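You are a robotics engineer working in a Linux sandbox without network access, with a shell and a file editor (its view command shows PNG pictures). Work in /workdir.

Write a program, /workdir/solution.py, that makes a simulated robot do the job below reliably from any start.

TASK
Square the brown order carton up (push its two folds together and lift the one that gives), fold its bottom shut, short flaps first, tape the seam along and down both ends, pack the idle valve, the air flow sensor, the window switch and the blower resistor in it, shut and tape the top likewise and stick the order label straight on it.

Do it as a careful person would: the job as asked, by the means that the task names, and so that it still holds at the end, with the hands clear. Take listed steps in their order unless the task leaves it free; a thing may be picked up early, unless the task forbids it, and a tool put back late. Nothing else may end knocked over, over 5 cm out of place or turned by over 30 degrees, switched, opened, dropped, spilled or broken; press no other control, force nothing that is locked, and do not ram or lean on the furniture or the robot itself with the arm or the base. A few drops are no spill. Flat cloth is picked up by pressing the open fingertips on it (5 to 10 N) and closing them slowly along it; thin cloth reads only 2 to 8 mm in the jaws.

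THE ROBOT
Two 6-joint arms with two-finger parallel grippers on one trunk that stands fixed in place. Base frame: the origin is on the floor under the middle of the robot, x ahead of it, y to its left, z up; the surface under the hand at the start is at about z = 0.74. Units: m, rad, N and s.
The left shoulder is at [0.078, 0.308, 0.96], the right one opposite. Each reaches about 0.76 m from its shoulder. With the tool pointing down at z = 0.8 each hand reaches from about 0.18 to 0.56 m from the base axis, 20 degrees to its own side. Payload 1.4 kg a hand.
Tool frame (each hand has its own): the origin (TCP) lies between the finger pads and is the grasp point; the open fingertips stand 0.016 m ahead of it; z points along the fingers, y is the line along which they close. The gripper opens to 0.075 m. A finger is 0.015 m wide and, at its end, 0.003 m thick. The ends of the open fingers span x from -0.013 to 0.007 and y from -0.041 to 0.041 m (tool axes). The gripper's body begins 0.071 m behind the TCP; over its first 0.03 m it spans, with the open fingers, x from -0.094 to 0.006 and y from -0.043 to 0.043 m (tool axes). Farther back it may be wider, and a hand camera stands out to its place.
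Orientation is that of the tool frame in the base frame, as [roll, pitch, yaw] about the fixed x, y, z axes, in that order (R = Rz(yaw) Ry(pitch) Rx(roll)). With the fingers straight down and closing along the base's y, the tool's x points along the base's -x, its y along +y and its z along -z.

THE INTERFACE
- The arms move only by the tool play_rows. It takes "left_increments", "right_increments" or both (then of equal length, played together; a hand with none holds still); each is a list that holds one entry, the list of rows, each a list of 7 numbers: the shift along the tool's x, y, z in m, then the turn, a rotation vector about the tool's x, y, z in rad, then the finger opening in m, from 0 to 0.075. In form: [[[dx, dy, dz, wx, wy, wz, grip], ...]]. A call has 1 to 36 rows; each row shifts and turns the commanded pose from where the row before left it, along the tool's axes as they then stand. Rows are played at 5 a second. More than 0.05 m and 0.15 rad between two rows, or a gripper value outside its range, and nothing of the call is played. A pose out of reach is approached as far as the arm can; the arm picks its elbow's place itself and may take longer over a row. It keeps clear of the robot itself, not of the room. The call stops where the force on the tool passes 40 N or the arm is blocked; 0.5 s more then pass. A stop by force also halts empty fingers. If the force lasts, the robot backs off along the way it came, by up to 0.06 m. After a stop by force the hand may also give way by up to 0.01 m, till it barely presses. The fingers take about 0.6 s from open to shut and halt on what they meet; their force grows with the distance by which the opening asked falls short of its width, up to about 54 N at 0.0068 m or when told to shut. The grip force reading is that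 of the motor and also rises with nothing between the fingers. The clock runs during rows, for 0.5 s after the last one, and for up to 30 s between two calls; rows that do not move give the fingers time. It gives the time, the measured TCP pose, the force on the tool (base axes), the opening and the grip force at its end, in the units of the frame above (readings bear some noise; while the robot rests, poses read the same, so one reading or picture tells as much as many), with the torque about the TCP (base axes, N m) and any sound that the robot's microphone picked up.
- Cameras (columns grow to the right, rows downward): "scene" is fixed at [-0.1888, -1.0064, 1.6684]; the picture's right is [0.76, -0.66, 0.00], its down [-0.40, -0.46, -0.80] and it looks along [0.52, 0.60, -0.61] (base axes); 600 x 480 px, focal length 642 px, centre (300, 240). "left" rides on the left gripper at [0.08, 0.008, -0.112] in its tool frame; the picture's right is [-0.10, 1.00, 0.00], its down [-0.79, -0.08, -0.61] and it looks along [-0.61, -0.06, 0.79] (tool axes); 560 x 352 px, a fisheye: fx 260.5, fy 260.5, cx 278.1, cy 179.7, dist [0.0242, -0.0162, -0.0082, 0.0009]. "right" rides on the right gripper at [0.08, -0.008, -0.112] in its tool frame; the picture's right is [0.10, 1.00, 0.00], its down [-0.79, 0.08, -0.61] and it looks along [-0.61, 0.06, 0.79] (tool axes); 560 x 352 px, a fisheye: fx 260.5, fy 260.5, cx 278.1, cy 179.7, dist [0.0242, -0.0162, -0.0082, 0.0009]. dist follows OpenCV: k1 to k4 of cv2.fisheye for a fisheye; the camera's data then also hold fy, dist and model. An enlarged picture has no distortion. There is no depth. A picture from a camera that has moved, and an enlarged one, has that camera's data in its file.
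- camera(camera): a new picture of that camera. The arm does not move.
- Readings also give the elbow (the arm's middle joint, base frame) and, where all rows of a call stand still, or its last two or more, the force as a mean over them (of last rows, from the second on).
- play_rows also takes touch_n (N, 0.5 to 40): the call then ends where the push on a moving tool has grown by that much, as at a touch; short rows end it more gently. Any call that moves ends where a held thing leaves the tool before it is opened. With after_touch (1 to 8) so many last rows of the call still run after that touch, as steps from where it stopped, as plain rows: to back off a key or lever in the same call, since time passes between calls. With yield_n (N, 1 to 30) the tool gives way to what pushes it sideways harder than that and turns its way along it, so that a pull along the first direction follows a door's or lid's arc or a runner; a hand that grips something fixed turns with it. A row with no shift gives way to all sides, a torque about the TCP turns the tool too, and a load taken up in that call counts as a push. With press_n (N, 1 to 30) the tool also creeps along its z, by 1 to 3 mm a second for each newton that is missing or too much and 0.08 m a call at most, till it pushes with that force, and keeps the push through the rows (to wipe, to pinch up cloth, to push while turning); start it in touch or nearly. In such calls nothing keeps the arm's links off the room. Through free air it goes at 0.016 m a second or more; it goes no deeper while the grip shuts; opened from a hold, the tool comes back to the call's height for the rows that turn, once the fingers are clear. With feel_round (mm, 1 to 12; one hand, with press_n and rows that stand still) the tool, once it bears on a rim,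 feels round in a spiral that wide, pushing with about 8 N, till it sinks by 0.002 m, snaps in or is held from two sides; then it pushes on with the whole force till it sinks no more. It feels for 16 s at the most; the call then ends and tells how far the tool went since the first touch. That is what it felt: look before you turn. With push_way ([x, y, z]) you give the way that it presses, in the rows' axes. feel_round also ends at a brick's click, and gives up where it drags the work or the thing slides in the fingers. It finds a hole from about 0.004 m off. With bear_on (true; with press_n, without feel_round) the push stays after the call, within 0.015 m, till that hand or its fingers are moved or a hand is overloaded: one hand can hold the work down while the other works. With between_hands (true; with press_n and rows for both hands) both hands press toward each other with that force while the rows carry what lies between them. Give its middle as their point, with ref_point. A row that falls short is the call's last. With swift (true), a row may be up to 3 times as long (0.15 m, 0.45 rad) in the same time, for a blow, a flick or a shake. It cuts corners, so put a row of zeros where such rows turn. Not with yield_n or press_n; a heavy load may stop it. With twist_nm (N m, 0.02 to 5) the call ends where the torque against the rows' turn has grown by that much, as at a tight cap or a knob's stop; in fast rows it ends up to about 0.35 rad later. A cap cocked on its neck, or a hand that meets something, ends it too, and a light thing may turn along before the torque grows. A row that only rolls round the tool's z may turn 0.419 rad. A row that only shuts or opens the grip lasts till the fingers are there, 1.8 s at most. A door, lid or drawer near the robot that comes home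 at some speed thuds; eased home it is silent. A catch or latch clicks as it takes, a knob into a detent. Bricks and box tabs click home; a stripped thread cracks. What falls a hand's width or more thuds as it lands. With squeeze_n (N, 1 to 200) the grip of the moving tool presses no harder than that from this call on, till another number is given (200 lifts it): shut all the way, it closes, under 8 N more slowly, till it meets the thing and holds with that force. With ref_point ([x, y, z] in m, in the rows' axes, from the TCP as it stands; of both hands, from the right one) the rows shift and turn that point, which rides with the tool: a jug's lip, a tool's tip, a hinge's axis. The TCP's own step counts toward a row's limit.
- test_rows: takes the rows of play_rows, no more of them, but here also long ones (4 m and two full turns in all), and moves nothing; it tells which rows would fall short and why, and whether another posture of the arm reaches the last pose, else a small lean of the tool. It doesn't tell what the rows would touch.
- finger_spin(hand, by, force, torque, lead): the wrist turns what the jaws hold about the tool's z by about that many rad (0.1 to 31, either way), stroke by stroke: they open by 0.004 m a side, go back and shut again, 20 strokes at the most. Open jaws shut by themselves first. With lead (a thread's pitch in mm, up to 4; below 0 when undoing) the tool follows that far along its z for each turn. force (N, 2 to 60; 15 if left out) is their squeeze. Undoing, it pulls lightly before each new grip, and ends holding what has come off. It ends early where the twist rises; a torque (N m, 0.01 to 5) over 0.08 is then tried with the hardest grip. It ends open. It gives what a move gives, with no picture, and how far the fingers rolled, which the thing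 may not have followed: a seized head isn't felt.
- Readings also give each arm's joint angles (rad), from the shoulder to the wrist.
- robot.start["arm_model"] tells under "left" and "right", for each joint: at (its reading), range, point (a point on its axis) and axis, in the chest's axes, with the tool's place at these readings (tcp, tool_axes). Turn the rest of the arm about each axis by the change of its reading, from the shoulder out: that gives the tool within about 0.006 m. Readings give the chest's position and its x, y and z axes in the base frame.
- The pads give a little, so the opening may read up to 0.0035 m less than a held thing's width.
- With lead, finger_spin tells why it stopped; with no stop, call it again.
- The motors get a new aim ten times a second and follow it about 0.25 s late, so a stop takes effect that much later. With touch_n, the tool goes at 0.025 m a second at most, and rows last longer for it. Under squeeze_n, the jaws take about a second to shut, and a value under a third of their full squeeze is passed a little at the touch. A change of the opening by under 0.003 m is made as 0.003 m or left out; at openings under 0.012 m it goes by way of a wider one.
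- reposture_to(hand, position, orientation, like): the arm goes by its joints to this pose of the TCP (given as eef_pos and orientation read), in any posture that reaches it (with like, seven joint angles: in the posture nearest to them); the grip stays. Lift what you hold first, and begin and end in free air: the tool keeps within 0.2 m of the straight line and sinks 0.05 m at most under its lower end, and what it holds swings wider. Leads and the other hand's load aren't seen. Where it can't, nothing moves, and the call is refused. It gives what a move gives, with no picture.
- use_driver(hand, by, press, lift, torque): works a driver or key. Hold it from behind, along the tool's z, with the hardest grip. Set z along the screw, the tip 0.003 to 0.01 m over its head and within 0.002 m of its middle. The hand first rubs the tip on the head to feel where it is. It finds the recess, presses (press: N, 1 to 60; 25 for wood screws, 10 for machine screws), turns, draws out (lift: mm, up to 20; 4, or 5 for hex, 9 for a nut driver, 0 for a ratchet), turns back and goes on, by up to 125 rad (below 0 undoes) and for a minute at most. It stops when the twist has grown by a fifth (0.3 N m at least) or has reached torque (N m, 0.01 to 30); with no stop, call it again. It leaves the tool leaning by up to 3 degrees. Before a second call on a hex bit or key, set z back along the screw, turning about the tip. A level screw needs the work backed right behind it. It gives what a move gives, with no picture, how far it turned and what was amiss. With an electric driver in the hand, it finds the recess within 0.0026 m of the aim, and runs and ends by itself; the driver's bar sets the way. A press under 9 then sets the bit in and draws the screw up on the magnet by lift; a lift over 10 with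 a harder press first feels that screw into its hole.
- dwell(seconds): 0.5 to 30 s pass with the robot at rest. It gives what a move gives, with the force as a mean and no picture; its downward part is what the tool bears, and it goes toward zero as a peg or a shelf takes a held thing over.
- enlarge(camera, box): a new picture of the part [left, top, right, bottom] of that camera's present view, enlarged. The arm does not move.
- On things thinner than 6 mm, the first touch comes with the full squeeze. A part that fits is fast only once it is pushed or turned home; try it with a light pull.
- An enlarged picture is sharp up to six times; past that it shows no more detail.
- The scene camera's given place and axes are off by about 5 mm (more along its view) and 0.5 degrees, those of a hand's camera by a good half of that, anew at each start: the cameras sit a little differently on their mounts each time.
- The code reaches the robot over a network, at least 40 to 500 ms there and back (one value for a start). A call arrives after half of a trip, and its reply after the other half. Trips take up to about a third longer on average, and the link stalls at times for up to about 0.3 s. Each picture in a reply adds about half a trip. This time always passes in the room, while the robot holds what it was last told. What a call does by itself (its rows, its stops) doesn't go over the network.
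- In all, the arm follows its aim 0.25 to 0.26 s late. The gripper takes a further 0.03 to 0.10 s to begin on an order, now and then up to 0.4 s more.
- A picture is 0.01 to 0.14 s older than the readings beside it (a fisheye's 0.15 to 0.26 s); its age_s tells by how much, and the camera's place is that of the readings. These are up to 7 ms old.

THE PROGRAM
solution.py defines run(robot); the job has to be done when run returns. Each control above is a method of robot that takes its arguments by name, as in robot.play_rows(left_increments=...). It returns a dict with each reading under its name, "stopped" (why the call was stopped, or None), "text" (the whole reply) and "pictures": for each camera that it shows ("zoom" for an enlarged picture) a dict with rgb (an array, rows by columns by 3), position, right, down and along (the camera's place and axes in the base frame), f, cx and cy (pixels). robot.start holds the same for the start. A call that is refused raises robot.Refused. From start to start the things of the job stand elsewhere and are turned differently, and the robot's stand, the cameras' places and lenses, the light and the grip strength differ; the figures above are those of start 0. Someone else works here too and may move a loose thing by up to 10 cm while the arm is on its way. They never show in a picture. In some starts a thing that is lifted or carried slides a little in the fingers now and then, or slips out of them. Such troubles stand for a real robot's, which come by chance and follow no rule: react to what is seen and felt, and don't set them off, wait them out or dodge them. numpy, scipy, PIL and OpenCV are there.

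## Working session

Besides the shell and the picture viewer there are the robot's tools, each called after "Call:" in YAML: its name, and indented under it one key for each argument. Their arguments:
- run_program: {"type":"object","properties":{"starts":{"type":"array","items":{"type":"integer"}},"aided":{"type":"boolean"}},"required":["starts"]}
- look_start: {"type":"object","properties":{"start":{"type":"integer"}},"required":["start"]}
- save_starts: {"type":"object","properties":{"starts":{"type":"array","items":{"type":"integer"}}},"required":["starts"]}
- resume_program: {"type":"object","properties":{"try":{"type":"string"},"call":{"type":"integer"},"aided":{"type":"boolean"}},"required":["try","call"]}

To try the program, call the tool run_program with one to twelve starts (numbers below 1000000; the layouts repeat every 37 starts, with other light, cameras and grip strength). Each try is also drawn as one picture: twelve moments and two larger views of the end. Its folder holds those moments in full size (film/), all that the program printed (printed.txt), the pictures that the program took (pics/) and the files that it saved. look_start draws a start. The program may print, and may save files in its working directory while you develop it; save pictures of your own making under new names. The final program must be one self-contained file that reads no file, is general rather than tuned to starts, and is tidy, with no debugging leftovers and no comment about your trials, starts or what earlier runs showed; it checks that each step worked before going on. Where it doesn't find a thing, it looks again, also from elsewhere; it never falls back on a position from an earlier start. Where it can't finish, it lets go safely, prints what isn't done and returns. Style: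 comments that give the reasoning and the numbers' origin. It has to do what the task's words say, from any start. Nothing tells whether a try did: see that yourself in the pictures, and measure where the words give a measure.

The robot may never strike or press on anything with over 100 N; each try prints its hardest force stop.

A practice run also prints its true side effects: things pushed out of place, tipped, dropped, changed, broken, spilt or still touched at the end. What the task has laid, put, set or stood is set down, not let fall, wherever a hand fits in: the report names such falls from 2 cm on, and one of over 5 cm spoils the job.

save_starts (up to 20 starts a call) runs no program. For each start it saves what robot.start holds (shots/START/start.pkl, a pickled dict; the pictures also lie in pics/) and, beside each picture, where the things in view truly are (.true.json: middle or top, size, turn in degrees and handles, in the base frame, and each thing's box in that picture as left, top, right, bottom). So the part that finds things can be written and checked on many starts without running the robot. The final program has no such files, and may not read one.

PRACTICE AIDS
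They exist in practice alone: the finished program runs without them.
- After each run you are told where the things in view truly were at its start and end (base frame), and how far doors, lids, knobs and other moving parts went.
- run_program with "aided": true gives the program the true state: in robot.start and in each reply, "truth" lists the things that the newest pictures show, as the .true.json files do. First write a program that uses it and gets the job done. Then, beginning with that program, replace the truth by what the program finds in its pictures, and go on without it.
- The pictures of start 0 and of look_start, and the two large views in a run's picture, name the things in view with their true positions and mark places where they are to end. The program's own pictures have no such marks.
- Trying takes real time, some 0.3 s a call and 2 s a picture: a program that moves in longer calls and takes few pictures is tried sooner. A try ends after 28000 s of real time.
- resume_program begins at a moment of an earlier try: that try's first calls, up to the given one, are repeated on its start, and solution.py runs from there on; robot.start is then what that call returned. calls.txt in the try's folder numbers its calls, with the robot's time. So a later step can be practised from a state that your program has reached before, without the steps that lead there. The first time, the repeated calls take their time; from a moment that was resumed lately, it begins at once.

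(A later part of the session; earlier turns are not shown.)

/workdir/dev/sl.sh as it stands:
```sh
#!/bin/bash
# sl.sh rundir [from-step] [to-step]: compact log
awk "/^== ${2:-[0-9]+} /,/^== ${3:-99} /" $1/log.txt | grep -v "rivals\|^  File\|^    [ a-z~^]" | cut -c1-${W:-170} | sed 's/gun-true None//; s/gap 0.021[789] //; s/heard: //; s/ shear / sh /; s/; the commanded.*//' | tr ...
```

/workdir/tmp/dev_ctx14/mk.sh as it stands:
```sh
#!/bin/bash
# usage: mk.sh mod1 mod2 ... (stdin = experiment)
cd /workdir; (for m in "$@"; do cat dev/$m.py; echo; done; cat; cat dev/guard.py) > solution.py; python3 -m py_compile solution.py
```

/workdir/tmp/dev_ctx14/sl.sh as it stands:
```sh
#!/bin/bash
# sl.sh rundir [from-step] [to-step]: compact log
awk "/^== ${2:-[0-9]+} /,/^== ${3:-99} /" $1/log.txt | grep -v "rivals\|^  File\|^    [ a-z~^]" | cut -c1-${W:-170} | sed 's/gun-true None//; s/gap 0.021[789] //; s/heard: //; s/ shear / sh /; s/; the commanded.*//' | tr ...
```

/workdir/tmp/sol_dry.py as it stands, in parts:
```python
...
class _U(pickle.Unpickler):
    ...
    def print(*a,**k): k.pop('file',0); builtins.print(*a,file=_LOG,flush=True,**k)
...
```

```bash
cd /workdir; python3 - <<'EOF'
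import glob,re
for d in sorted(glob.glob('runs/094_start*'))+sorted(glob.glob('runs/08[27]_start*')):
    try: t=open(d+'/log.txt').read()
    except: continue
    o=[]
    for m in re.finditer(r'quarter_turn right(\S+) \[(.*?)\]\n(?:.*\n){0,3}?\s+l up err (.*)\n\s+r up err (.*)\n.*yaw (\S+) z (.*)',t):
        o.append(re.sub(r'\s+',' ',' '.join(m.groups()[1:]).replace('. ',' ').replace('.]',']').replace('[ ','[')))
    if o: print(d[-3:],' || '.join(o[:3]))
EOF
```

```text
100 (-15, 51, 61) [1 -4 1] [-10 10 -2] [-4 4 4] [-3 -7 -1] -65.4 [-0.87 -0.4 0.3 ] || (-16, 49, 42) [13 -13 22] [-3 3 -1] [-9 18 18] [4 -5 -2] -66.3 [-0 -0 1]
101 (-12, 67, 48) [-4 -1 -2] [-13 10 -2] [-0 6 9] [-5 -5 1] -71.2 [-0.95 -0.32 0.04] || (-6, 53, 72) [-1 1 0] [5 7 -4] [0 10 5] [6 -9 -4] -69.7 [0.19 0.12 0.98]
102 (-27, 58, 36) [ 3 -25 33] [-5 4 -1] [-10 28 6] [-6 4 0] -80.5 [-0 -0 -1] || (-9, 52, -36) [-2 -10 13] [-8 12 -2] [-4 7 4] [-8 -4 -3] -92.9 [-0.99 0.05 0.11]
103 (8, 71, -46) [-2 -3 3] [-12 13 -2] [-2 4 7] [-7 -4 -1] -81.7 [-0.96 -0.12 0.26] || (4, 56, 58) [-4 -2 -2] [1 9 -4] [3 3 6] [2 -9 -2] -82.3 [0.44 0.1 0.89]
104 (-14, 52, 63) [-1 -8 13] [-10 11 -2] [-1 0 -4] [-5 -6 -2] -77.1 [-0.97 -0.22 -0.01] || (-3, 53, -14) [0 -1 -1] [5 8 -3] [-0 6 -0] [2 -8 -1] -76.0 [0.16 0.04 0.99]
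107 (-28, 58, 50) [6 -1 7] [-6 12 -3] [0 2 2] [ 3 -10 -0] -73.4 [-0.95 -0.28 0.13] || (-23, 59, 55) [2 1 -7] [-3 10 -5] [-2 6 2] [3 -9 -2] -76.1 [0.19 0.07 0.98]
108 (12, 71, -56) [12 2 14] [-11 11 -1] [-7 6 4] [-6 -5 -2] -64.9 [-0.9 -0.43 0.09] || (27, 74, -6) [3 -2 5] [-4 10 -3] [-2 8 0] [5 -6 -4] -64.3 [0.15 0.04 0.99]
109 (-23, 59, 56) [15 -2 19] [-10 13 -2] [-1 1 6] [-1 -5 -2] -68.8 [-0.93 -0.36 0 ] || (-3, 64, -67) [3 -3 1] [-5 10 -5] [-1 7 -1] [3 -8 -3] -67.1 [0.04 0.01 1 ]
110 (-27, 58, 52) [5 -3 10] [-9 13 -3] [-2 4 3] [2 -8 0] -69.8 [-0.94 -0.35 0.02] || (-8, 64, -42) [3 -4 7] [-3 9 -3] [-0 5 -2] [5 -8 -0] -67.6 [-0.01 -0.03 1 ]
111 (-19, 63, 50) [-15 -34 32] [-8 6 -1] [-6 35 9] [-6 6 0] -83.0 [-0 -0 -1] || (-11, 52, 20) [-36 -42 33] [-10 5 -1] [-1 40 22] [-7 6 0] -98.5 [-0 0 -1] || (-13, 52, 34) [-46 -44 24] [-9 6 0] [0 35 20] [-7 5 -1] -103.1 [-0 0 -1]
t42 (-27, 58, 52) [ 4 -20 30] [-6 5 -1] [-2 16 8] [-2 2 -1] -63.3 [-0 -0 1]
t47 (10, 71, -44) [1 -2 4] [-10 8 -2] [-2 5 7] [-0 -5 0] -65.3 [-0.91 -0.42 0.03] || (27, 74, -21) [1 -5 5] [-2 5 -4] [4 4 4] [6 -6 -2] -62.3 [0.02 0.01 1 ]
t50 (-18, 63, 52) [ 5 -15 19] [-7 3 -1] [-5 23 4] [-6 5 1] 109.4 [-0.94 -0.33 0 ] || (10, 71, -14) [-1 -4 4] [-2 5 -3] [2 6 2] [3 -2 -3] 113.8 [-0.18 -0.09 0.98]
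t53 (-23, 59, -49) [ 3 -13 15] [-8 4 0] [-7 21 7] [-5 6 -1] -86.8 [-1 -0.06 -0 ] || (-27, 44, 54) [0 -4 7] [0 4 -2] [2 3 6] [-0 -3 -3] -100.2 [-0.98 0.18 0 ] || (-27, 44, 54) [-1 -5 -2] [1 4 -4] [3 2 5] [-1 -5 -2] -99.7 [-0.99 0.17 0 ]
t60 (-25, 59, 53) [ 9 -16 89] [-1 -1 -3] [11 23 26] [-9 3 -2] -49.3 [-0 -0 -1] || (-26, 59, 53) [7 -5 1] [-3 2 -4] [18 13 21] [-4 1 -1] -54.7 [-0.77 -0.56 -0.31] || (-5, 64, -54) [10 -4 11] [-1 2 -5] [26 19 34] [4 -3 -2] -53.5 [-0.76 -0.53 0.37]
t62 (-2, 56, 65) [-2 -24 25] [-8 2 -2] [-5 22 4] [-8 4 -2] -78.4 [0 -0 -1] || (-2, 56, 66) [-6 -18 14] [-10 3 -1] [-5 25 12] [-8 4 -1] -78.1 [0 -0 -1] || (-2, 56, 65) [-10 -25 19] [-9 3 -3] [-5 21 10] [-8 4 -0] -82.4 [0 -0 -1]
t64 (-11, 67, 49) [ 6 -11 16] [-6 0 -1] [-7 21 5] [-7 4 0] -60.8 [0 0 -1] || (-10, 67, 50) [ 7 -12 17] [-6 0 1] [-7 22 5] [-8 4 -0] -58.9 [-0 -0 -1] || (5, 71, -19) [3 -4 3] [-8 4 -2] [-2 6 9] [-6 -1 0] -57.4 [-0.46 -0.29 -0.84]
t83 (-13, 64, -48) [12 -11 18] [-1 -1 -2] [-16 18 12] [-8 4 -1] -55.9 [-0 -0 1]
t64 (-11, 67, 49) [0 -5 4] [-10 8 -1] [-2 9 2] [-5 -3 1] -62.1 [-0.88 -0.46 0.1 ] || (11, 71, -12) [1 -5 0] [-5 8 -3] [-1 11 6] [10 -9 -2] -59.2 [0.24 0.2 0.95]
```

View /workdir/runs/094_start111/film/08_668s.png

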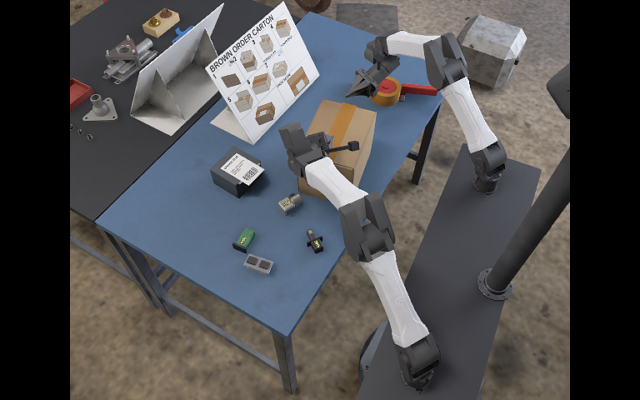

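```bash
cd /workdir; grep -A1 "seen \[347\]" runs/094_start102/log.txt | cut -c1-200; grep -B8 -A1 "Failed: " runs/094_start102/log.txt | cut -c1-150 | tail -12; dev/sl.sh runs/094_start105 2 3 | cut -c1-1800; python3 - <<'EOF'
import cv2,glob,numpy as np
fs=['runs/094_start102/seen0347.jpg']+sorted(glob.glob('runs/094_start105/seen*.jpg'))[-4:]
print(fs)
I=[cv2.imread(f) for f in fs]; T=[i[:,k:k+560] for i in I for k in range(0,i.shape[1],560)][:9]
T+=[T[0]*0]*(-len(T)%3)
cv2.imwrite('tmp/a.png',cv2.resize(np.vstack([np.hstack(T[k:k+3]) for k in range(0,len(T),3)]),None,fx=.85,fy=.85))
EOF
```

```text
  seen [347] t=845 match 0.953 [ 0.455 -0.246  0.796] yaw -92.9 shear 0.0 moved [-38.   4.] | true lw=89 [-51.   4. -43.] 1.4
  rivals [(41295, 0, np.float64(0.0)), (40153, -5932, np.float64(-0.99)), (40330, 0, np.float64(0.0))]
  File "solution.py", line 2305, in handle_part
    action(*arguments)
    ~~~~~~^^^^^^^^^^^^
  File "solution.py", line 2286, in pack_next
    self.to_workplace(self.working_costs)
    ~~~~~~~~~~~~~~~~~^^^^^^^^^^^^^^^^^^^^
  File "solution.py", line 1898, in to_workplace
    raise Failed("the carton cannot be brought within reach")
<run_path>.Failed: the carton cannot be brought within reach

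== 2 squaring the carton up [29] t=54| cost here 0.3 best 0.3|open_carton right[0.52] [(-14, 33, -29)]|open_carton left[0.52] [(36, -17, -26)]|gap 0.012007350257802515 0.0121| r in err [-2 -7 3] [-1 -7 1] l 0 err [-5 -3 7] [-1 9 6] r 0 err [-3 -4 3] [-2 -13 0]| l 0 err [-5 -4 7] [4 8 6] r 0 err [-3 -2 3] [-4 -14 1]| l 6 err [-5 -3 7] [2 11 8] r 6 err [-3 -0 -3] [-5 -15 -2]| l 7 err [-5 -3 7] [5 16 10] r 7 err [-6 5 -2] [-7 -20 -2]| l 16 err [-4 -2 7] [5 12 11] r 16 err [-5 3 -3] [-4 -17 -1]| l 40 err [-1 1 7] [-1 10 10] r 40 err [-1 4 1] [-1 -10 3]| l 60 err [1 1 8] [2 4 4] r 60 err [-0 12 3] [0 -7 1]| l 80 err [-5 -7 6] [3 2 2] r 80 err [-2 14 -2] [3 -6 -0]| r 85 err [-7 -2 -9] [1 -4 7]| r 136 err [-5 -5 -5] [-1 -2 6]| seen [55] t=150 match 0.993 [0.432 -0.249 0.816] yaw -117.1 sh 3.6 moved [7 8] | true lw=94 [-1 -16 -8] -1.4|SAVED s3 after call 55 t=150|== 3 standing it up [55] t=150|
['runs/094_start102/seen0347.jpg', 'runs/094_start105/seen0055.jpg', 'runs/094_start105/seen0070.jpg', 'runs/094_start105/seen0074.jpg', 'runs/094_start105/seen0078.jpg']
```

View /workdir/tmp/a.png

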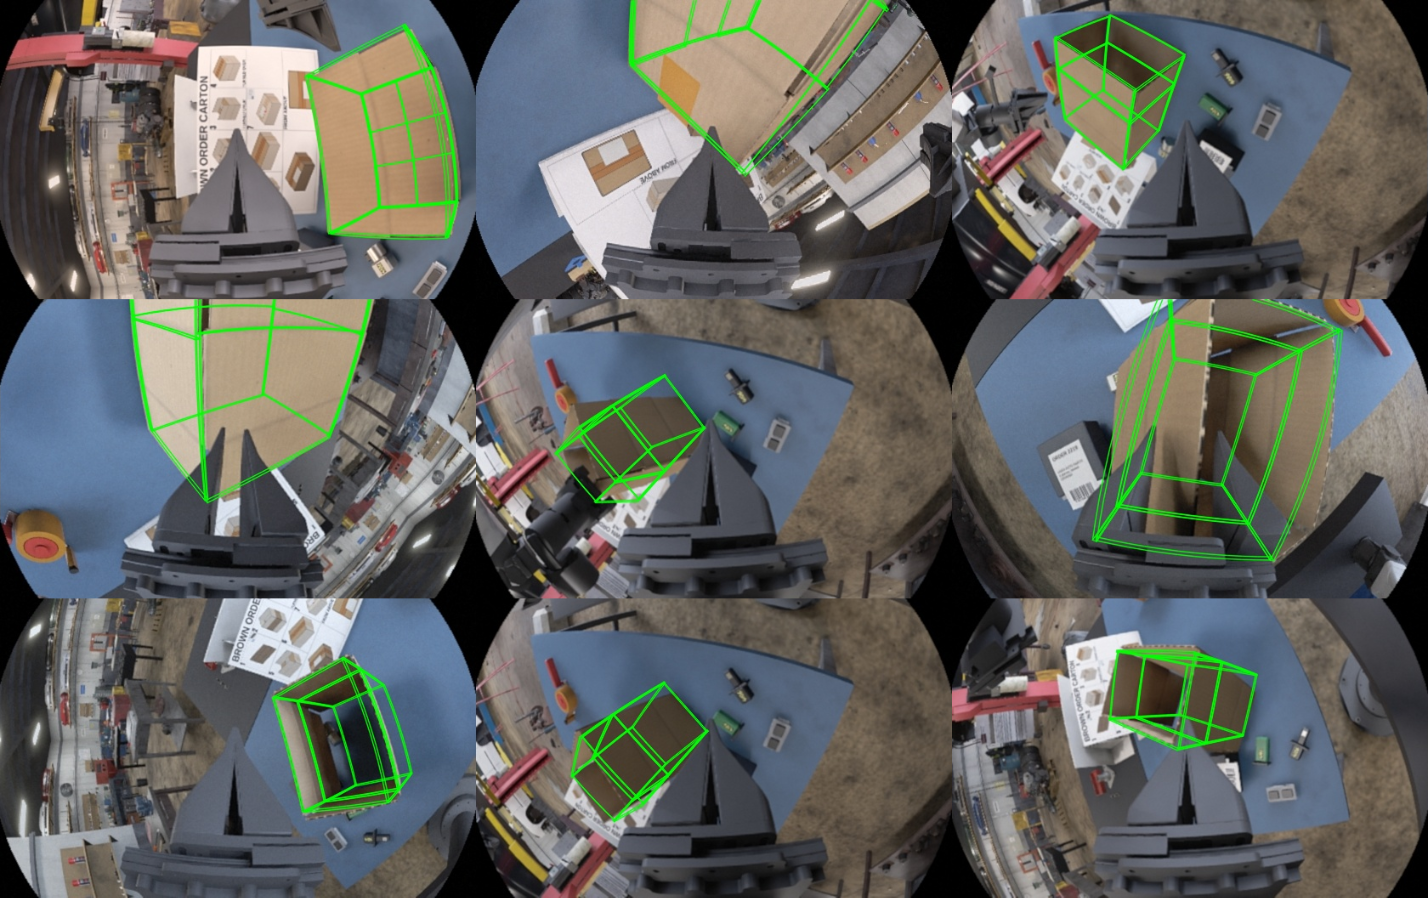

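```bash
cd /workdir; ls dev; wc -l dev/m_*.py; cat dev/go.sh; cp -r dev tmp/dev_ctx15
```

```text
base.py
dbg.py
dry.py
go.sh
guard.py
kin.py
last.sh
lay.py
lf.py
lg.sh
m_arm.py
m_body.py
m_carry.py
m_carton.py
m_erect.py
m_eyes.py
m_find.py
m_fold.py
m_job.py
m_kin.py
m_label.py
m_pack.py
m_plan.py
m_shove.py
m_tape.py
m_things.py
m_view.py
mk.sh
mods
mont.py
off.py
old_twist.py
p.sh
seen.sh
sl.sh
stubs.py
sub.py
sum.sh
tp.py
worlds.pkl
x_fold.py
x_gun.py
x_run.py
   189 dev/m_arm.py
    72 dev/m_body.py
   163 dev/m_carry.py
    58 dev/m_carton.py
   150 dev/m_erect.py
   116 dev/m_eyes.py
   222 dev/m_find.py
   138 dev/m_fold.py
    35 dev/m_job.py
   180 dev/m_kin.py
   149 dev/m_label.py
   179 dev/m_pack.py
   211 dev/m_plan.py
   134 dev/m_shove.py
   324 dev/m_tape.py
    45 dev/m_things.py
   139 dev/m_view.py
  2504 total
#!/bin/bash
# go.sh 'settings' : build the dev program
cd /workdir; echo "$1" | dev/mk.sh $(cat dev/mods) x_run
```

```bash
cd /workdir; cat dev/m_carry.py dev/m_job.py
```

```text
# ------------------------------------------------------------------ carrying and turning the carton

class Carrying(Folding):

    def places(self, yaws):
        """Frames in which the carton would stand on the table, and the room round each."""
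        frames = all_standing(np.arange(0.3, 0.63, 0.02), np.arange(-0.5, 0.2, 0.025), yaws, self.table + self.carton.height)
        room = self.room_round(frames, hull(self.carton.height))
        return frames[room > 0.02], room[room > 0.02]

    def carried(self, place):
        """The carton's frames on its way to a place, in sixths, its lowest corner 0.025 over the table."""
        middle, points = pose(-WALL / 2 * Z), hull(self.carton.height).corners()
        frames = [between(self.carton.frame @ middle, place @ middle, t) @ inv(middle) for t in np.linspace(0, 1, 7)]
        return np.array([pose((self.table + 0.025 - at(frame, points)[:, 2].min()) * Z) @ frame for frame in frames] + [place])

    def pinches(self):
        """The best holds on the middle of a long flap, where a lift does not shear the carton. Of a lying carton
        it is the upper one; the jaws may meet it up to 45 degrees too steep, for they tip the carton up anyway."""
        carton, found = self.carton, []
        lying = carton.frame[2, 2] < 0.5
        holds = grid((-0.025, 0, 0.025), range(-70, 71, 10), (1, -1))
        for side, edge, sixths in product(SIDES, SIDES, range(4 if lying else 1)):
            if carton.crease(edge)[2, 3] > self.table + 0.05:
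                meets, grips = (astride(holds, carton, edge, 0, lean, FLAP - BITE) for lean in (-15 * sixths, 0))
                boxes = self.boxes("carton") + carton.boxes(**{edge: 180})
                costs = np.maximum(*(self.strain(side, pose(back * carton.frame[:3, 2]) @ meets, boxes, opening=0.045, alone=True)[1]
                                     for back in (0, 0.04)))
                costs += 10 * np.abs(holds[:, 0]) + (holds[:, 1] / 100) ** 2 + 0.1 * sixths ** 2
                found += [(costs[k], side, sixths, meets[k], inv(carton.frame) @ grips[k]) for k in np.argsort(costs)[:20]]
        return [pinch for pinch in found if pinch[0] < min(pinch[0] for pinch in found) + 2]

    def plan_carry(self, goal):
        """The hold and the way that bring the carton nearest to the goal."""
        carton, yaw = self.carton, heading(self.carton.frame[:3, 0])
        goal = goal @ pose(R=rot(Z, 180 * (goal[:3, 0] @ carton.frame[:3, 0] < 0)))
        places = np.concatenate([[goal], self.places(yaw + np.arange(-60, 61, 20))[0]])
        shortfall, plans = remoteness(places, goal), []
        shortfall = 8 * shortfall + (shortfall > 0.005)
        for cost, side, sixths, meet, grip in self.pinches():
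            room = inverse(side, pose(0.05 * Z) @ places @ grip)[1]
            for k in np.argsort(shortfall + over(0.2 - room, 0.12)).take([0, 1, 5, 25, 125], mode="clip"):
                frames = self.carried(places[k])[sixths:]
                worst = self.strain(side, frames @ grip, self.boxes("carton"), opening=0, alone=True)[1].max()
                cramped = over(0.025 - self.room_round(frames[1:], hull(carton.height), 1).min(), 0.015)
                plans.append((cost + worst + cramped + shortfall[k], side, meet, grip, frames))
        return min(plans, key=lambda plan: plan[0])

    def carry_towards(self, goal):
        """Take the carton by a long flap, stand it up if it lies, and carry it as near to the goal as one hold allows."""
        carton = self.carton
        cost, side, meet, grip, frames = self.plan_carry(goal)
        arm, askew = self.arm[side], apart(meet, carton.frame @ grip)[1]
        note(self, side, [meet, frames[-1] @ grip], [cost, 1000 + np.degrees(askew), 1000 + remoteness(frames[-1], goal)])
        self.make_room(side)
        self.go(side, pose(0.04 * carton.frame[:3, 2]) @ meet, 0.045)
        self.settle(side, within=0.003)
        self.line({side: meet}, pace=0.012)
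        # Jaws that meet the flap askew bend it up as they shut, so they rise meanwhile.
        gap = 2 * CARD + BITE * np.tan(askew)
        self.set_grip(side, gap, 2, squeeze_n=30)
        self.line({side: pose((FLAP - BITE) * np.sin(askew) * Z) @ meet}, pace=0.005, grip={side: (gap, 0)})
        self.grasp(side, (CARD / 4, 3 * CARD), 30)
        trace(self, side, 'pinch %.4f' % arm.gap)
        arm.weight = CARTON_WEIGHT
        try:
            self.line({side: list(frames[:-1] @ grip)}, pace=0.018)
            trace(self, side, 'over %.4f' % arm.gap)
            self.line({side: frames[-1] @ grip}, pace=0.008)
        finally:
            carton.frame = arm.tool @ inv(grip)
        arm.empty()
        self.set_grip(side, 0.04)
        self.line({side: pose(0.045 * Z) @ arm.aim})
        self.expect(Carton(frames[-1] @ pose(R=rot(Z, 180 * (frames[-1][:3, 0] @ goal[:3, 0] < 0))), carton.height, carton.shear, carton.folded))

    def move_towards(self, goal):
        if self.packed or self.carton.folded[RIGHT]:              # too heavy to hang by a flap, or without a standing one
            return self.shove_carton(goal)
        try:
            self.carry_towards(goal)
            self.find_carton(shear=5)
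        except Missed:
            self.find_fallen(2)

    def find_fallen(self, count):
        """It lies on one of that many sides."""
        self.carton, *rivals = self.carton.resting(self.table)[:count]
        self.expect(self.carton)
        self.let_go()
        self.find_carton(rivals, shear=5)

    def plan_turn(self, frame, pivot, goal):
        """Where the fingertips go on the short walls, the moves that they make together, and the cost."""
        start, end, axis = at(frame, pivot), at(goal, pivot), frame[:3, 0]
        reach = np.hypot(SHORT / 2 + CARD + abs(pivot[1]), self.carton.height + pivot[2])
        moves = [pose(), pose((*end[:2], self.table + reach + 0.015) - start), pose(end - start)]
        tips, costs = {}, []
        for side in SIDES:
            outward = axis * np.sign(axis[1] * FOOT[side][1])
            spot = start + (LONG / 2 + CARD) * outward
            R = attitudes(side, spot, range(-30, 81, 10), range(-70, 71, 10))
            R = R[rise(R, outward) > 8]
            # The carton swings round, so the hand keeps behind the whole plane of its wall.
            balls = hand_balls(0)[6:]
            R = R[(((balls[:, :3] - TIP) @ np.swapaxes(R, 1, 2)) @ outward - balls[:, 3]).min(1) > 0.008]
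            off = pose(0.025 * outward)
            tips[side], cost = self.easiest(side, poking(spot, R, outward), moves + [off, moves[-1] @ off], self.boxes("carton"),
                                            over(25 - rise(R, outward), 25), opening=0, alone=True)
            costs.append(cost)
        return tips, moves, max(costs)

    def quarter_turn(self, pivot, goal):
        """Two fingertips take the carton by its short walls, off its balance, and lift: it swings round under them."""
        carton, axis = self.carton, self.carton.frame[:3, 0]
        tips, moves, cost = self.plan_turn(carton.frame, pivot, goal)
        outward = {side: axis * np.sign(axis[1] * FOOT[side][1]) for side in SIDES}
        note(self, RIGHT, [tips[RIGHT]], [cost])
        self.go_both({side: pose(0.025 * outward[side]) @ tips[side] for side in SIDES})
        self.settle(*SIDES)
        self.line(tips, pace=0.005)
        self.stay(SIDES, 4, push={side: -10 * outward[side] for side in SIDES})       # the joints' give takes 3 N of it
        for arm in self.arm.values():
            arm.weight, arm.weight_at = CARTON_WEIGHT / 2, TIP
        self.line({side: moves[1] @ tips[side] for side in SIDES}, pace=0.006, rest=5)
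        trace(self, LEFT, 'up'); trace(self, RIGHT, 'up'); TRACE and box_true(self)
        self.line({side: moves[2] @ tips[side] for side in SIDES}, pace=0.006)
        for arm in self.arm.values():
            arm.weight = 0
        self.stay(SIDES, 6, push=dict.fromkeys(SIDES, 0 * Z))
        self.line({side: pose(0.025 * outward[side]) @ moves[2] @ tips[side] for side in SIDES}, pace=0.012)
        self.expect(Carton(goal, carton.height, carton.shear, carton.folded))

    def onto_side(self, frame):
        """The pivot, level with the balance of the carton, that lays it on a long wall in its place, and how it then lies."""
        height = self.carton.height
        return (0, -0.06, -0.064), frame @ pose((0, height / 2, SHORT / 2 + CARD - height), rot(X, -90))

    def turning_cost(self, frame):
        return self.plan_turn(frame, *self.onto_side(frame))[2] + over(0.06 - self.room_round(frame[None], hull(self.carton.height))[0], 0.04)

    def turn_upright(self):
        """The taped bottom makes the carton stiff enough to be held between two fingertips. First it is shoved
        round until its ends face the two hands."""
        for attempt in range(12):
            before, frame, height = self.carton, self.carton.frame, self.carton.height
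            if frame[2, 2] < -0.5:
                return self.expect(Carton(frame @ pose(-WALL * Z, rot(X, 180)), WALL + CARD / 2))
            if frame[2, 2] > 0.5:
                places, room = self.places(range(-95, -69, 5))
                places = places[np.argsort(over(0.08 - room, 0.04) + 8 * remoteness(places, frame))[:60:5]]
                goal = self.better_place(frame, places, self.turning_cost, 0.2 * 1.5 ** attempt)
                if goal is not None:
                    self.shove_carton(goal)
                    continue
                save(self, 'shoved')
                self.quarter_turn(*self.onto_side(frame))
            else:
                way = np.sign(frame[2, 1])
                self.quarter_turn((0, 0, 0.012 - WALL), frame @ pose((0, -way * (SHORT + CARD) / 2, -height / 2), rot(X, 90 * way)))
            self.find_carton([before] + [carton for carton in self.carton.resting(self.table)[1:] if carton.frame[2, 2] < -0.5])
        raise Failed("the carton cannot be turned over")

# ------------------------------------------------------------------ the job

class Job(Labelling):

    def steps(self):
        return [("finding the things", self.find_all), ("making room", self.clear_gun), ("squaring the carton up", self.square_up),
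                ("standing it up", self.stand_up), ("folding the bottom", self.fold_flaps), ("taping the bottom", self.tape_seam), ("turning it over", self.turn_upright),
                ("packing the parts", self.pack), ("folding the top", self.fold_flaps), ("taping the top", self.tape_seam),
                ("putting the tape gun back", self.return_gun), ("laying the label on", self.stick_label),
                ("pressing the label down", self.smooth_label)]

    def persist(self, step):
        """After a mishap: let go, look at the carton, and go on with the step from how things then stand."""
        for _ in range(6):
            try:
                return step()
            except Missed as trouble:
                print('MISSED', trouble)
                self.let_go()
                if self.carton:
                    self.find_carton()
        step()


def run(robot):
    job = Job(robot)
    steps = job.steps()
    try:
        while steps:
            job.persist(steps[0][1])
            del steps[0]
    except (Failed, robot.Refused) as trouble:
        print("Stopped, because %s. Not done: %s." % (trouble, ", ".join(name for name, _ in steps)))
    job.let_go()
```

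```bash
cd /workdir; cat dev/m_arm.py dev/m_find.py
```

```text
# ------------------------------------------------------------------ moving the soft arms
# Each joint is a spring with dry friction. Both figures come from the lag of the
# joint readings behind the command, set against the force and torque readings.

STIFFNESS = np.array([76, 76, 76, 9.6, 9.4, 10])
# Beyond the motors, unseen by the readings, a joint has some play and sags for each metre of the
# hand's lever. These two come from matching the hand cameras' pictures over many postures.
PLAY = np.radians([0.16, 0.03, 0, 0, 0.09, 0.09])
SAG, HAND_BALANCE = np.radians([0, 1.0, 1.2, 3.2, 6.0, 0]), np.array([-0.04, 0, -0.13])


def friction_lag(q):
    return np.radians([0.38, max(0.3, 1.0 + 0.9 * np.sin(q[1])), 1.05, 0.9, 0.8, 0.67])


class Arm:
    """Where one arm is meant to be, and the command that gets it there."""

    def __init__(self, side, readings):
        self.side, self.readings = side, readings
        self.offset = np.zeros(6)             # how far each joint truly lies from its reading
        self.mount = pose()                   # and the camera from its given place
        self.sliding = np.zeros(6)            # the way each joint last went, -1 to 1
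        self.grip = float(np.clip(self.gap, 0, OPEN))
        self.slacken()
        self.empty()

    def slacken(self):
        self.q, self.sent, self.push = self.joints, self.reading, np.zeros(3)
        self.trim = np.zeros(6)               # what the spring model leaves unexplained

    def empty(self):
        self.held, self.taken_at = 0.0, None  # the width of what it holds, and the pose in which it took that
        self.load = np.zeros((0, 4))          # balls (x, y, z, radius) round it
        self.weight, self.weight_at, self.push_at = 0.0, TIP, TIP

    @property
    def reading(self):
        turn = Rotation.from_euler("xyz", self.readings[self.side + "_orientation"])
        return pose(self.readings[self.side + "_eef_pos"], turn.as_matrix())

    def unread(self, q):
        return self.offset - PLAY * self.sliding - SAG * lever(self.side, q, HAND_BALANCE)[:, 2]

    @property
    def joints(self):
        q = inverse(self.side, self.reading)[0]
        return q + self.unread(q)

    @property
    def tool(self):
        return forward(self.side, self.joints)

    @property
    def tip(self):
        return at(self.tool, TIP)

    @property
    def aim(self):
        return forward(self.side, self.q)

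    @property
    def gap(self):
        return self.readings[self.side + "_finger_gap"]

    @property
    def holding(self):
        return 0 < self.held < 3 * self.gap

    def command(self, q, push):
        """The pose to send so that friction, load and push leave the joints at q."""
        self.sliding = np.clip(self.sliding + (q - self.q) / np.radians(0.25), -1, 1)
        self.q, self.push = q, push
        torque = lever(self.side, q, self.push_at) @ push + lever(self.side, q, self.weight_at) @ (self.weight * Z)
        ahead = q - self.unread(q) + friction_lag(q) * self.sliding + self.trim + torque / STIFFNESS
        return forward(self.side, np.clip(ahead, LOW + [0, 0, 0.3, 0.005, 0.005, 0.005], HIGH - 0.005))

    def row_to(self, T, opening):
        step, self.sent = inv(self.sent) @ T, T
        return [float(value) for value in (*step[:3, 3], *turn_of(step[:3, :3]), opening)]


class Arms:
    """Plays joint paths and straight lines on one arm or both."""

    def __init__(self, robot):
        self.robot = robot
        self.readings = dict(robot.start)
        self.arm = {side: Arm(side, self.readings) for side in SIDES}
        self.moving, self.heard = False, ""

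    def call(self, control, **arguments):
        reply = getattr(self.robot, control)(**arguments)
        self.readings.update(reply)
        self.moving = control == "play_rows"
        self.heard += "".join(line for line in reply["text"].splitlines() if line.startswith("heard"))
        return reply

    def command_afresh(self, arm):
        """Rows count from the robot's command, which it replaces by the measured pose when a call is stopped or
        ends out of reach. This gives the command outright; if that is refused, it has been replaced."""
        turn = Rotation.from_matrix(arm.sent[:3, :3]).as_euler("xyz")
        with suppress(self.robot.Refused):
            if not self.call("reposture_to", hand=arm.side, position=arm.sent[:3, 3].tolist(), orientation=turn.tolist(),
                             like=list(self.readings[arm.side + "_joint angles"]))["stopped"]:
                return
        arm.sent = arm.reading

    def play(self, paths, push=None, grip=None, **options):
        """paths: joint angles by side, one per row. push: the force to exert at the end. grip: the opening, or the first and last one."""
        count, steps = max(map(len, paths.values())), []
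        arms = [self.arm[side] for side in paths]
        for arm, path in zip(arms, paths.values()):
            openings = np.linspace(*np.broadcast_to((grip or {}).get(arm.side, arm.grip), 2), count + 1)[1:]
            forces = np.linspace(arm.push, (push or {}).get(arm.side, arm.push), count + 1)[1:]
            steps.append([(arm.command(path[min(k, len(path) - 1)], forces[k]), openings[k]) for k in range(count)])
            arm.grip = float(openings[-1])
        steps = list(zip(*steps))
        while steps:
            rows = []
            while steps and len(rows) < 36:
                # A row may span 0.05 m and 0.15 rad at most.
                pieces = int(1 + np.max([np.divide(apart(arm.sent, T), (0.048, 0.145)) for arm, (T, _) in zip(arms, steps[0])]))
                rows.append([arm.row_to(between(arm.sent, T, 1 / pieces), opening) for arm, (T, opening) in zip(arms, steps[0])])
                if pieces == 1:
                    del steps[0]
            reply = self.call("play_rows", **{side + "_increments": [list(own)] for side, own in zip(paths, zip(*rows))}, **options)
            if reply["stopped"]:
                for arm in self.arm.values():
                    arm.slacken()
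                    self.command_afresh(arm)
                raise Missed(reply["stopped"])
            if "out of reach" in reply["text"]:
                for arm in arms:
                    self.command_afresh(arm)
        if any(arm.held and not arm.holding for arm in arms):
            raise Missed("a thing has slipped out of the jaws")

    def line(self, ways, pace=0.025, rest=0, **options):
        """Straight lines through the poses given by side, at pace metres a row."""
        ways = {side: way if isinstance(way, list) else [way] for side, way in ways.items()}
        paths = {side: [] for side in ways}
        now = {side: self.arm[side].aim for side in ways}
        for k in range(max(map(len, ways.values()))):
            goal = {side: way[min(k, len(way) - 1)] for side, way in ways.items()}
            count = int(1 + np.max([np.divide(apart(now[side], goal[side]), (pace, 4 * pace)) for side in ways]))
            for side in ways:
                for i in range(1, count + 1):
                    q, room = inverse(side, between(now[side], goal[side], i / count))
                    if room < -0.1:
                        raise Missed("the %s arm cannot reach" % side)
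                    paths[side].append(np.clip(q, LOW, HIGH))
            now = goal
        self.play({side: path + path[-1:] * rest for side, path in paths.items()}, **options)

    def stay(self, sides, rows=2, **options):
        self.play({side: [self.arm[side].q] * rows for side in sides}, **options)

    def set_grip(self, side, opening, rows=4, **options):
        self.stay([side], rows, grip={side: opening}, **options)

    def grasp(self, side, widths, squeeze):
        """Shut the jaws on a thing whose width lies between these two."""
        arm = self.arm[side]
        self.set_grip(side, 0, 7, squeeze_n=squeeze)
        if not widths[0] < arm.gap < widths[1]:
            self.set_grip(side, OPEN)
            raise Missed("the jaws have not got the thing")
        arm.held, arm.taken_at = arm.gap, arm.aim

    def settle(self, *sides, within=0.0015):
        """In free air: trim the command until the joints read what they should."""
        for _ in range(3):
            off = [side for side in sides if np.linalg.norm(
                at(self.arm[side].tool, self.arm[side].push_at) - at(self.arm[side].aim, self.arm[side].push_at)) > within]
            if not off:
                return
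            for side in off:
                arm = self.arm[side]
                short = arm.q - arm.joints
                wrong = np.abs(short) > np.radians(0.12)
                onward = wrong & (short * arm.sliding > 0.8 * np.abs(short))
                arm.trim = np.clip(arm.trim + short * np.where(onward, 1.0, 0.5 * wrong), -0.06, 0.06)
                arm.sliding = np.where(wrong, np.sign(short), arm.sliding)
            self.stay(off)

    def wait(self, seconds):
        self.call("dwell", seconds=seconds)

# ------------------------------------------------------------------ finding the things

CELL = 0.004
GROUND = np.stack(np.meshgrid(np.arange(0.1, 1.1, CELL), np.arange(-1, 0.7, CELL), 0, indexing="ij"), -1)[:, :, 0]


def fused(views, stuff, height):
    """What the views say, from -1 to 1, about each cell of a level sheet. Near and steep views count most."""
    points, total, weight = GROUND + height * Z, 0, 1e-3
    for view in views:
        way = points - view.frame[:3, 3]
        evidence = view.sample(view.evidence(stuff), points) * (way[..., 2] / length(way) ** 2) ** 2
        total, weight = total + evidence, weight + np.abs(evidence)
    return total / weight


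def blobs(mask, thinnest):
    """The cells of each connected patch, the largest first."""
    size = int(thinnest / CELL) | 1
    mask = cv2.morphologyEx(np.uint8(mask), cv2.MORPH_OPEN, cv2.getStructuringElement(cv2.MORPH_ELLIPSE, (size, size)))
    count, labels = cv2.connectedComponents(mask, connectivity=4)
    return sorted((GROUND[labels == k][:, :2] for k in range(1, count)), key=len, reverse=True)


def rectangle(cells):
    """Middle, heading of the longer side, and both sides of the tightest rectangle."""
    middle, sides, angle = cv2.minAreaRect(np.float32(cells))
    return np.array([*middle, angle + 90 * (sides[0] < sides[1])]), np.sort(sides)[::-1]


def likest(found, sides, name):
    """The patch that is most like a rectangle with these sides."""
    misfits = [length(rectangle(cells)[1] / sides - 1) for cells in found]
    if min(misfits, default=1) > 0.45:
        raise Failed("the %s is not in sight" % name)
    return found[np.argmin(misfits)]


def within(outline, points):
    """How far points lie inside a convex outline that runs anticlockwise."""
    inward = unit(np.roll(outline, -1, 0) - outline) @ [[0, 1], [-1, 0]]
    return (points[..., :2] @ inward.T - dot(outline, inward)).min(-1)


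class Finding(Seeing):

    outline = carton = None                   # the table's outline, and the carton once it is open
    taped, packed = False, 0                  # the bottom, and how many parts

    def look(self, side):
        view = super().look(side)
        if self.outline is not None:
            view.mark_table(self.outline, self.table)
        return view

    def find_all(self):
        views = self.survey()
        self.find_table(views)
        self.find_flat(views, level=0.008)
        self.find_sheet(views)
        self.find_gun(views)
        self.find_label(views)
        self.gun_home = self.gun
        if not self.find_parts(views, 4) and not self.look_for_parts(4, self.parts + [self.label]):
            raise Failed("not all four parts are in sight")

    def expect(self, carton):
        self.carton, self.solids["carton"] = carton, carton.boxes()

    def view_carton(self, again):
        """Pictures from each hand that has the carton in sight; a free hand goes to look if none has it whole."""
        points = np.vstack(corners_of(self.solids["carton"]))
        shares = {side: self.share_seen(side, arm.aim[None], points)[0] for side, arm in self.arm.items() if not arm.push.any()}
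        views = []
        if again or max(shares.values()) < 0.8:
            side = RIGHT if again % 2 and not len(self.arm[RIGHT].load) or LEFT not in shares else LEFT
            views.append(self.look_at(side, points, 0.38, again))
            del shares[side]
        return views + [self.look(side) for side in shares if shares[side] > 0.4]

    def fit_carton(self, patches, carton, shear):
        for spread in ((0.012, 0.012, 4, shear), (0.05, 0.05, 15, shear), (0.006, 0.006, 3, shear)):
            change, match = fit(patches, lambda *move: corners_of(carton.moved(*move).boxes()), np.zeros(4), spread)
            carton = carton.moved(*change)
            if match > 0.95 and length(change[:2]) < 0.025:
                break
        return sum(patch.under(corners_of(carton.boxes())).sum() for patch in patches), match, carton

    def gapes(self, views, carton):
        """For a carton just turned over: 1 if its opening is as unevenly lit as an inside (by 0.3 and more), -1 if as evenly as a wall."""
        opening = at(carton.frame, grid(np.linspace(-0.1, 0.1, 20), np.linspace(-0.065, 0.065, 14), [-carton.height]))
        lights = [view.sample(np.where(view.hidden, np.nan, view.light), opening[None], np.nan) for view in views]
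        spreads = [np.ptp(np.nanpercentile(light, (15, 85))) for light in lights if np.isfinite(light).sum() > 60]
        return np.clip((max(spreads, default=0.2) - 0.2) / 0.1, -1, 1) * (carton.frame[2, 2] < -0.5)

    def find_carton(self, rivals=(), shear=2.5, **folded):
        """Put right where the carton stands and, till its flaps hold it, how far it is out of square. Rivals are other ways it may be.
        Gives how well its tape is seen, from -1 to 1."""
        self.carton.folded.update(folded)
        if self.taped or self.carton.folded[LEFT] >= 45:
            shear = self.carton.shear = 0
        self.solids["carton"] = [box for carton in (self.carton, *rivals) for box in carton.boxes()]
        for again in range(3):
            views = self.view_carton(again)
            for view in views:
                view.hide_boxes(self.boxes("carton", "sheet", "trunk"), nearer=length(self.carton.middle - view.frame[:3, 3]) + 0.08)
            patches = patches_of(views, "card", self.carton.middle, 0.25)
            fits = [self.fit_carton(patches, carton, shear) for carton in (self.carton, *rivals)]
            # Its outline is much the same whichever side it lies on, but its tape and its opening tell.
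            strips = [Patch(view, "tape", self.carton.middle, 0.25) for view in views if min(self.carton.folded.values()) == 90]
            tapes = [np.concatenate([[0], *(strip.under(carton.tape(strip.frame[:3, 3])) for strip in strips)]) for _, _, carton in fits]
            scores = np.array([area * (1 + 0.06 * self.gapes(views, carton)) + tape.sum() for (area, _, carton), tape in zip(fits, tapes)])
            best = scores.argmax() if scores.max() > scores[0] + 0.012 * abs(fits[0][0]) else 0
            _, match, carton = fits[best]
            seen(self, views, carton, match); (rivals or strips) and print('  rivals', [(round(f[0]), round(t.sum()), round(agreement(t), 2)) for f, t in zip(fits, tapes)])
            if match > 0.88 - 0.04 * again:
                self.expect(carton)
                return agreement(tapes[best])
        raise Failed("the carton does not stand as it should")

    def find_table(self, views):
        blue = [cells for cells in blobs(fused(views, "thing", self.table) < -0.6, 0.03) if len(cells) * CELL ** 2 > 0.02]
        if not blue:
            raise Failed("the table is not in sight")
        self.outline = cv2.approxPolyDP(cv2.convexHull(np.float32(np.vstack(blue))), 0.008, True)[:, 0]
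        self.on_table = within(self.outline, GROUND) > 0.004
        for view in views:
            view.mark_table(self.outline, self.table)

    def find_flat(self, views, level=0.0):
        """The flat carton, and from it the table's height where the views allow that."""
        cells = likest(blobs((fused(views, "card", self.table + 0.01) > 0.3) & self.on_table, 0.1), (0.41, 0.27), "flat carton")
        guess = np.r_[rectangle(cells)[0], self.table]
        # The dark slots between the flaps lie 0.035 from the middle, away from the fold that gives.
        slots = grid(np.arange(-0.045, -0.025, 0.001), (-0.11, -0.09, -0.07, 0.07, 0.09, 0.11), [0.012]).reshape(-1, 6, 3)
        contrast = np.array([[np.ptp(view.sample(np.where(view.hidden, np.nan, view.light), at(standing(*guess), slots * (way, 1, 1)), np.nan), 0)
                              for view in views] for way in (1, -1)])
        guess[2] += 180 * (np.nanmedian(contrast[1]) > np.nanmedian(contrast[0]))
        found, _ = fit(patches_of(views, "card", guess[[0, 1, 3]], 0.27, 8),
                       lambda *place: corners_of(flat_boxes(standing(*place) @ pose(-SHORT / 2 * X))), guess, (0.006, 0.006, 1.5, level))
        self.table, self.flat = found[3], standing(*found) @ pose(-SHORT / 2 * X)
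        self.solids["carton"] = flat_boxes(self.flat)

    def find_sheet(self, views):
        white = blobs((fused(views, "paper", self.table + 0.01) > 0.5) & self.on_table, 0.02)
        if not white:
            raise Failed("the instruction sheet is not in sight")
        # Its foot is the longest edge that faces the robot.
        hull = cv2.approxPolyDP(cv2.convexHull(np.float32(white[0])), 0.015, True)[:, 0]
        edges = np.roll(hull, -1, 0) - hull
        k = edges[:, 1].argmin()
        foot = standing(*(hull[k] + edges[k] / 2), heading(edges[k]) + 90, self.table)
        found, _ = fit(patches_of(views, "paper", at(foot, (0.07, 0, 0.13)), 0.3),
                       lambda *place: corners_of(sheet_boxes(foot @ standing(*place, 0))[:1]), np.zeros(3), (0.01, 0.02, 2))
        self.solids["sheet"] = sheet_boxes(foot @ standing(*found, 0))

    def find_gun(self, views):
        """The roll's hub is the broadest red thing on the table, and what is red beside that is the handle."""
        height = self.table + GUN_HALF
        for view in views:
            view.hide_boxes(self.solids["sheet"][:1] + self.solids["carton"])
        roll = GROUND[self.on_table][cv2.blur(fused(views, "red", height + GUN_HALF), (15, 15))[self.on_table].argmax(), :2]
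        red = roll - GROUND[fused(views, "red", height) > 0.3][:, :2]
        yaw = heading(red[np.abs(length(red) - 0.14) < 0.055].sum(0)) - 11
        guess = np.r_[roll - (rot(Z, yaw) @ ROLL)[:2], yaw]
        found, match = fit(patches_of(views, "gun", (*guess[:2], height), 0.19),
                           lambda *place: [at(standing(*place, height), solid) for solid in GUN_SHAPE], guess, (0.012, 0.012, 6))
        seen_gun(self, views, match, standing(*found, height))
        if match < 0.6:
            raise Failed("the tape gun is not in sight")
        self.expect_gun(standing(*found, height))

    def expect_gun(self, gun):
        self.gun, self.solids["gun"] = gun, gun_boxes(gun)

    def find_label(self, views):
        height = self.table + FEEDER_HEIGHT
        guess = rectangle(likest(blobs((fused(views, "paper", height) > 0) & self.on_table, 0.04), LABEL[:2], "label"))[0]
        found, _ = fit(patches_of(views, "paper", (*guess[:2], height), 0.1),
                       lambda *place: [Box(standing(*place, height), -LABEL / 2, LABEL / 2).corners()], guess, (0.004, 0.004, 3))
        # The feeder hands the label out towards the worker.
        self.label = standing(*found[:2], wrap(found[2], 180), height)
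        self.solids["feeder"] = feeder_boxes(self.label)

    def expect_parts(self, parts):
        self.parts, self.solids["parts"] = list(parts), [*map(part_box, parts)]

    def find_parts(self, views, count):
        """Whatever else lies on the table and has a part's size. Tells whether there are that many."""
        height, found = self.table + PART[2] / 2, []
        known = self.boxes("trunk", "parts")
        for view in views:
            view.hide_boxes(known + [Box(self.label, -LABEL / 2, LABEL / 2)])
        clear = np.min([box.distance(GROUND + height * Z) for box in known], 0) > 0.008
        for cells in blobs((fused(views, "part", height) > 0.4) & self.on_table & clear, 0.012):
            sides = rectangle(cells)[1]
            if 0.0006 < len(cells) * CELL ** 2 < 0.009 and (sides > (0.04, 0.016)).all() and min(length(cells[0] - FOOT[side][:2]) for side in SIDES) < 0.85:
                # Two parts that nearly touch make one patch.
                shares = cv2.kmeans(np.float32(cells), 1 + int(sides[0] > 0.105), None, (cv2.TERM_CRITERIA_MAX_ITER, 20, 0), 3,
                                    cv2.KMEANS_PP_CENTERS)[1][:, 0]
                for own in (cells[shares == k] for k in set(shares)):
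                    found.append(self.fit_part(views, standing(*own.mean(0), heading(np.linalg.eigh(np.cov(own.T))[1][:, 1]), self.table)))
        seen_parts(self, views, found)
        self.expect_parts([part for part, match in sorted(found, key=lambda fitted: -fitted[1])[:count] if match > 0.2])
        return len(self.parts) == count

    def look_for_parts(self, count, near):
        """Round the places where parts were last known to be."""
        points = at_each(np.array(near), 0.07 * Box.SIGNS[::2] * (1, 1, 0)).reshape(-1, 3) * (1, 1, 0) + self.table * Z
        views = []
        for again in range(6):
            views.append(self.look_at(SIDES[again % 3 == 2], points, 0.4, again, self.boxes("trunk", "parts", "sheet", "gun")))
            if self.find_parts(views, count):
                return True
        return False

    def fit_part(self, views, guess, turned=12):
        found, match = fit(patches_of(views, "part", at(guess, PART[2] / 2 * Z), 0.075),
                           lambda x, y, yaw, *size: [part_box(guess @ standing(x, y, yaw, 0), size).corners()],
                           np.r_[0, 0, 0, PART - 0.01 * Y], (0.004, 0.004, turned, 0.002, 0.005, 0.002))
        return guess @ standing(*found[:3], 0), match
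```

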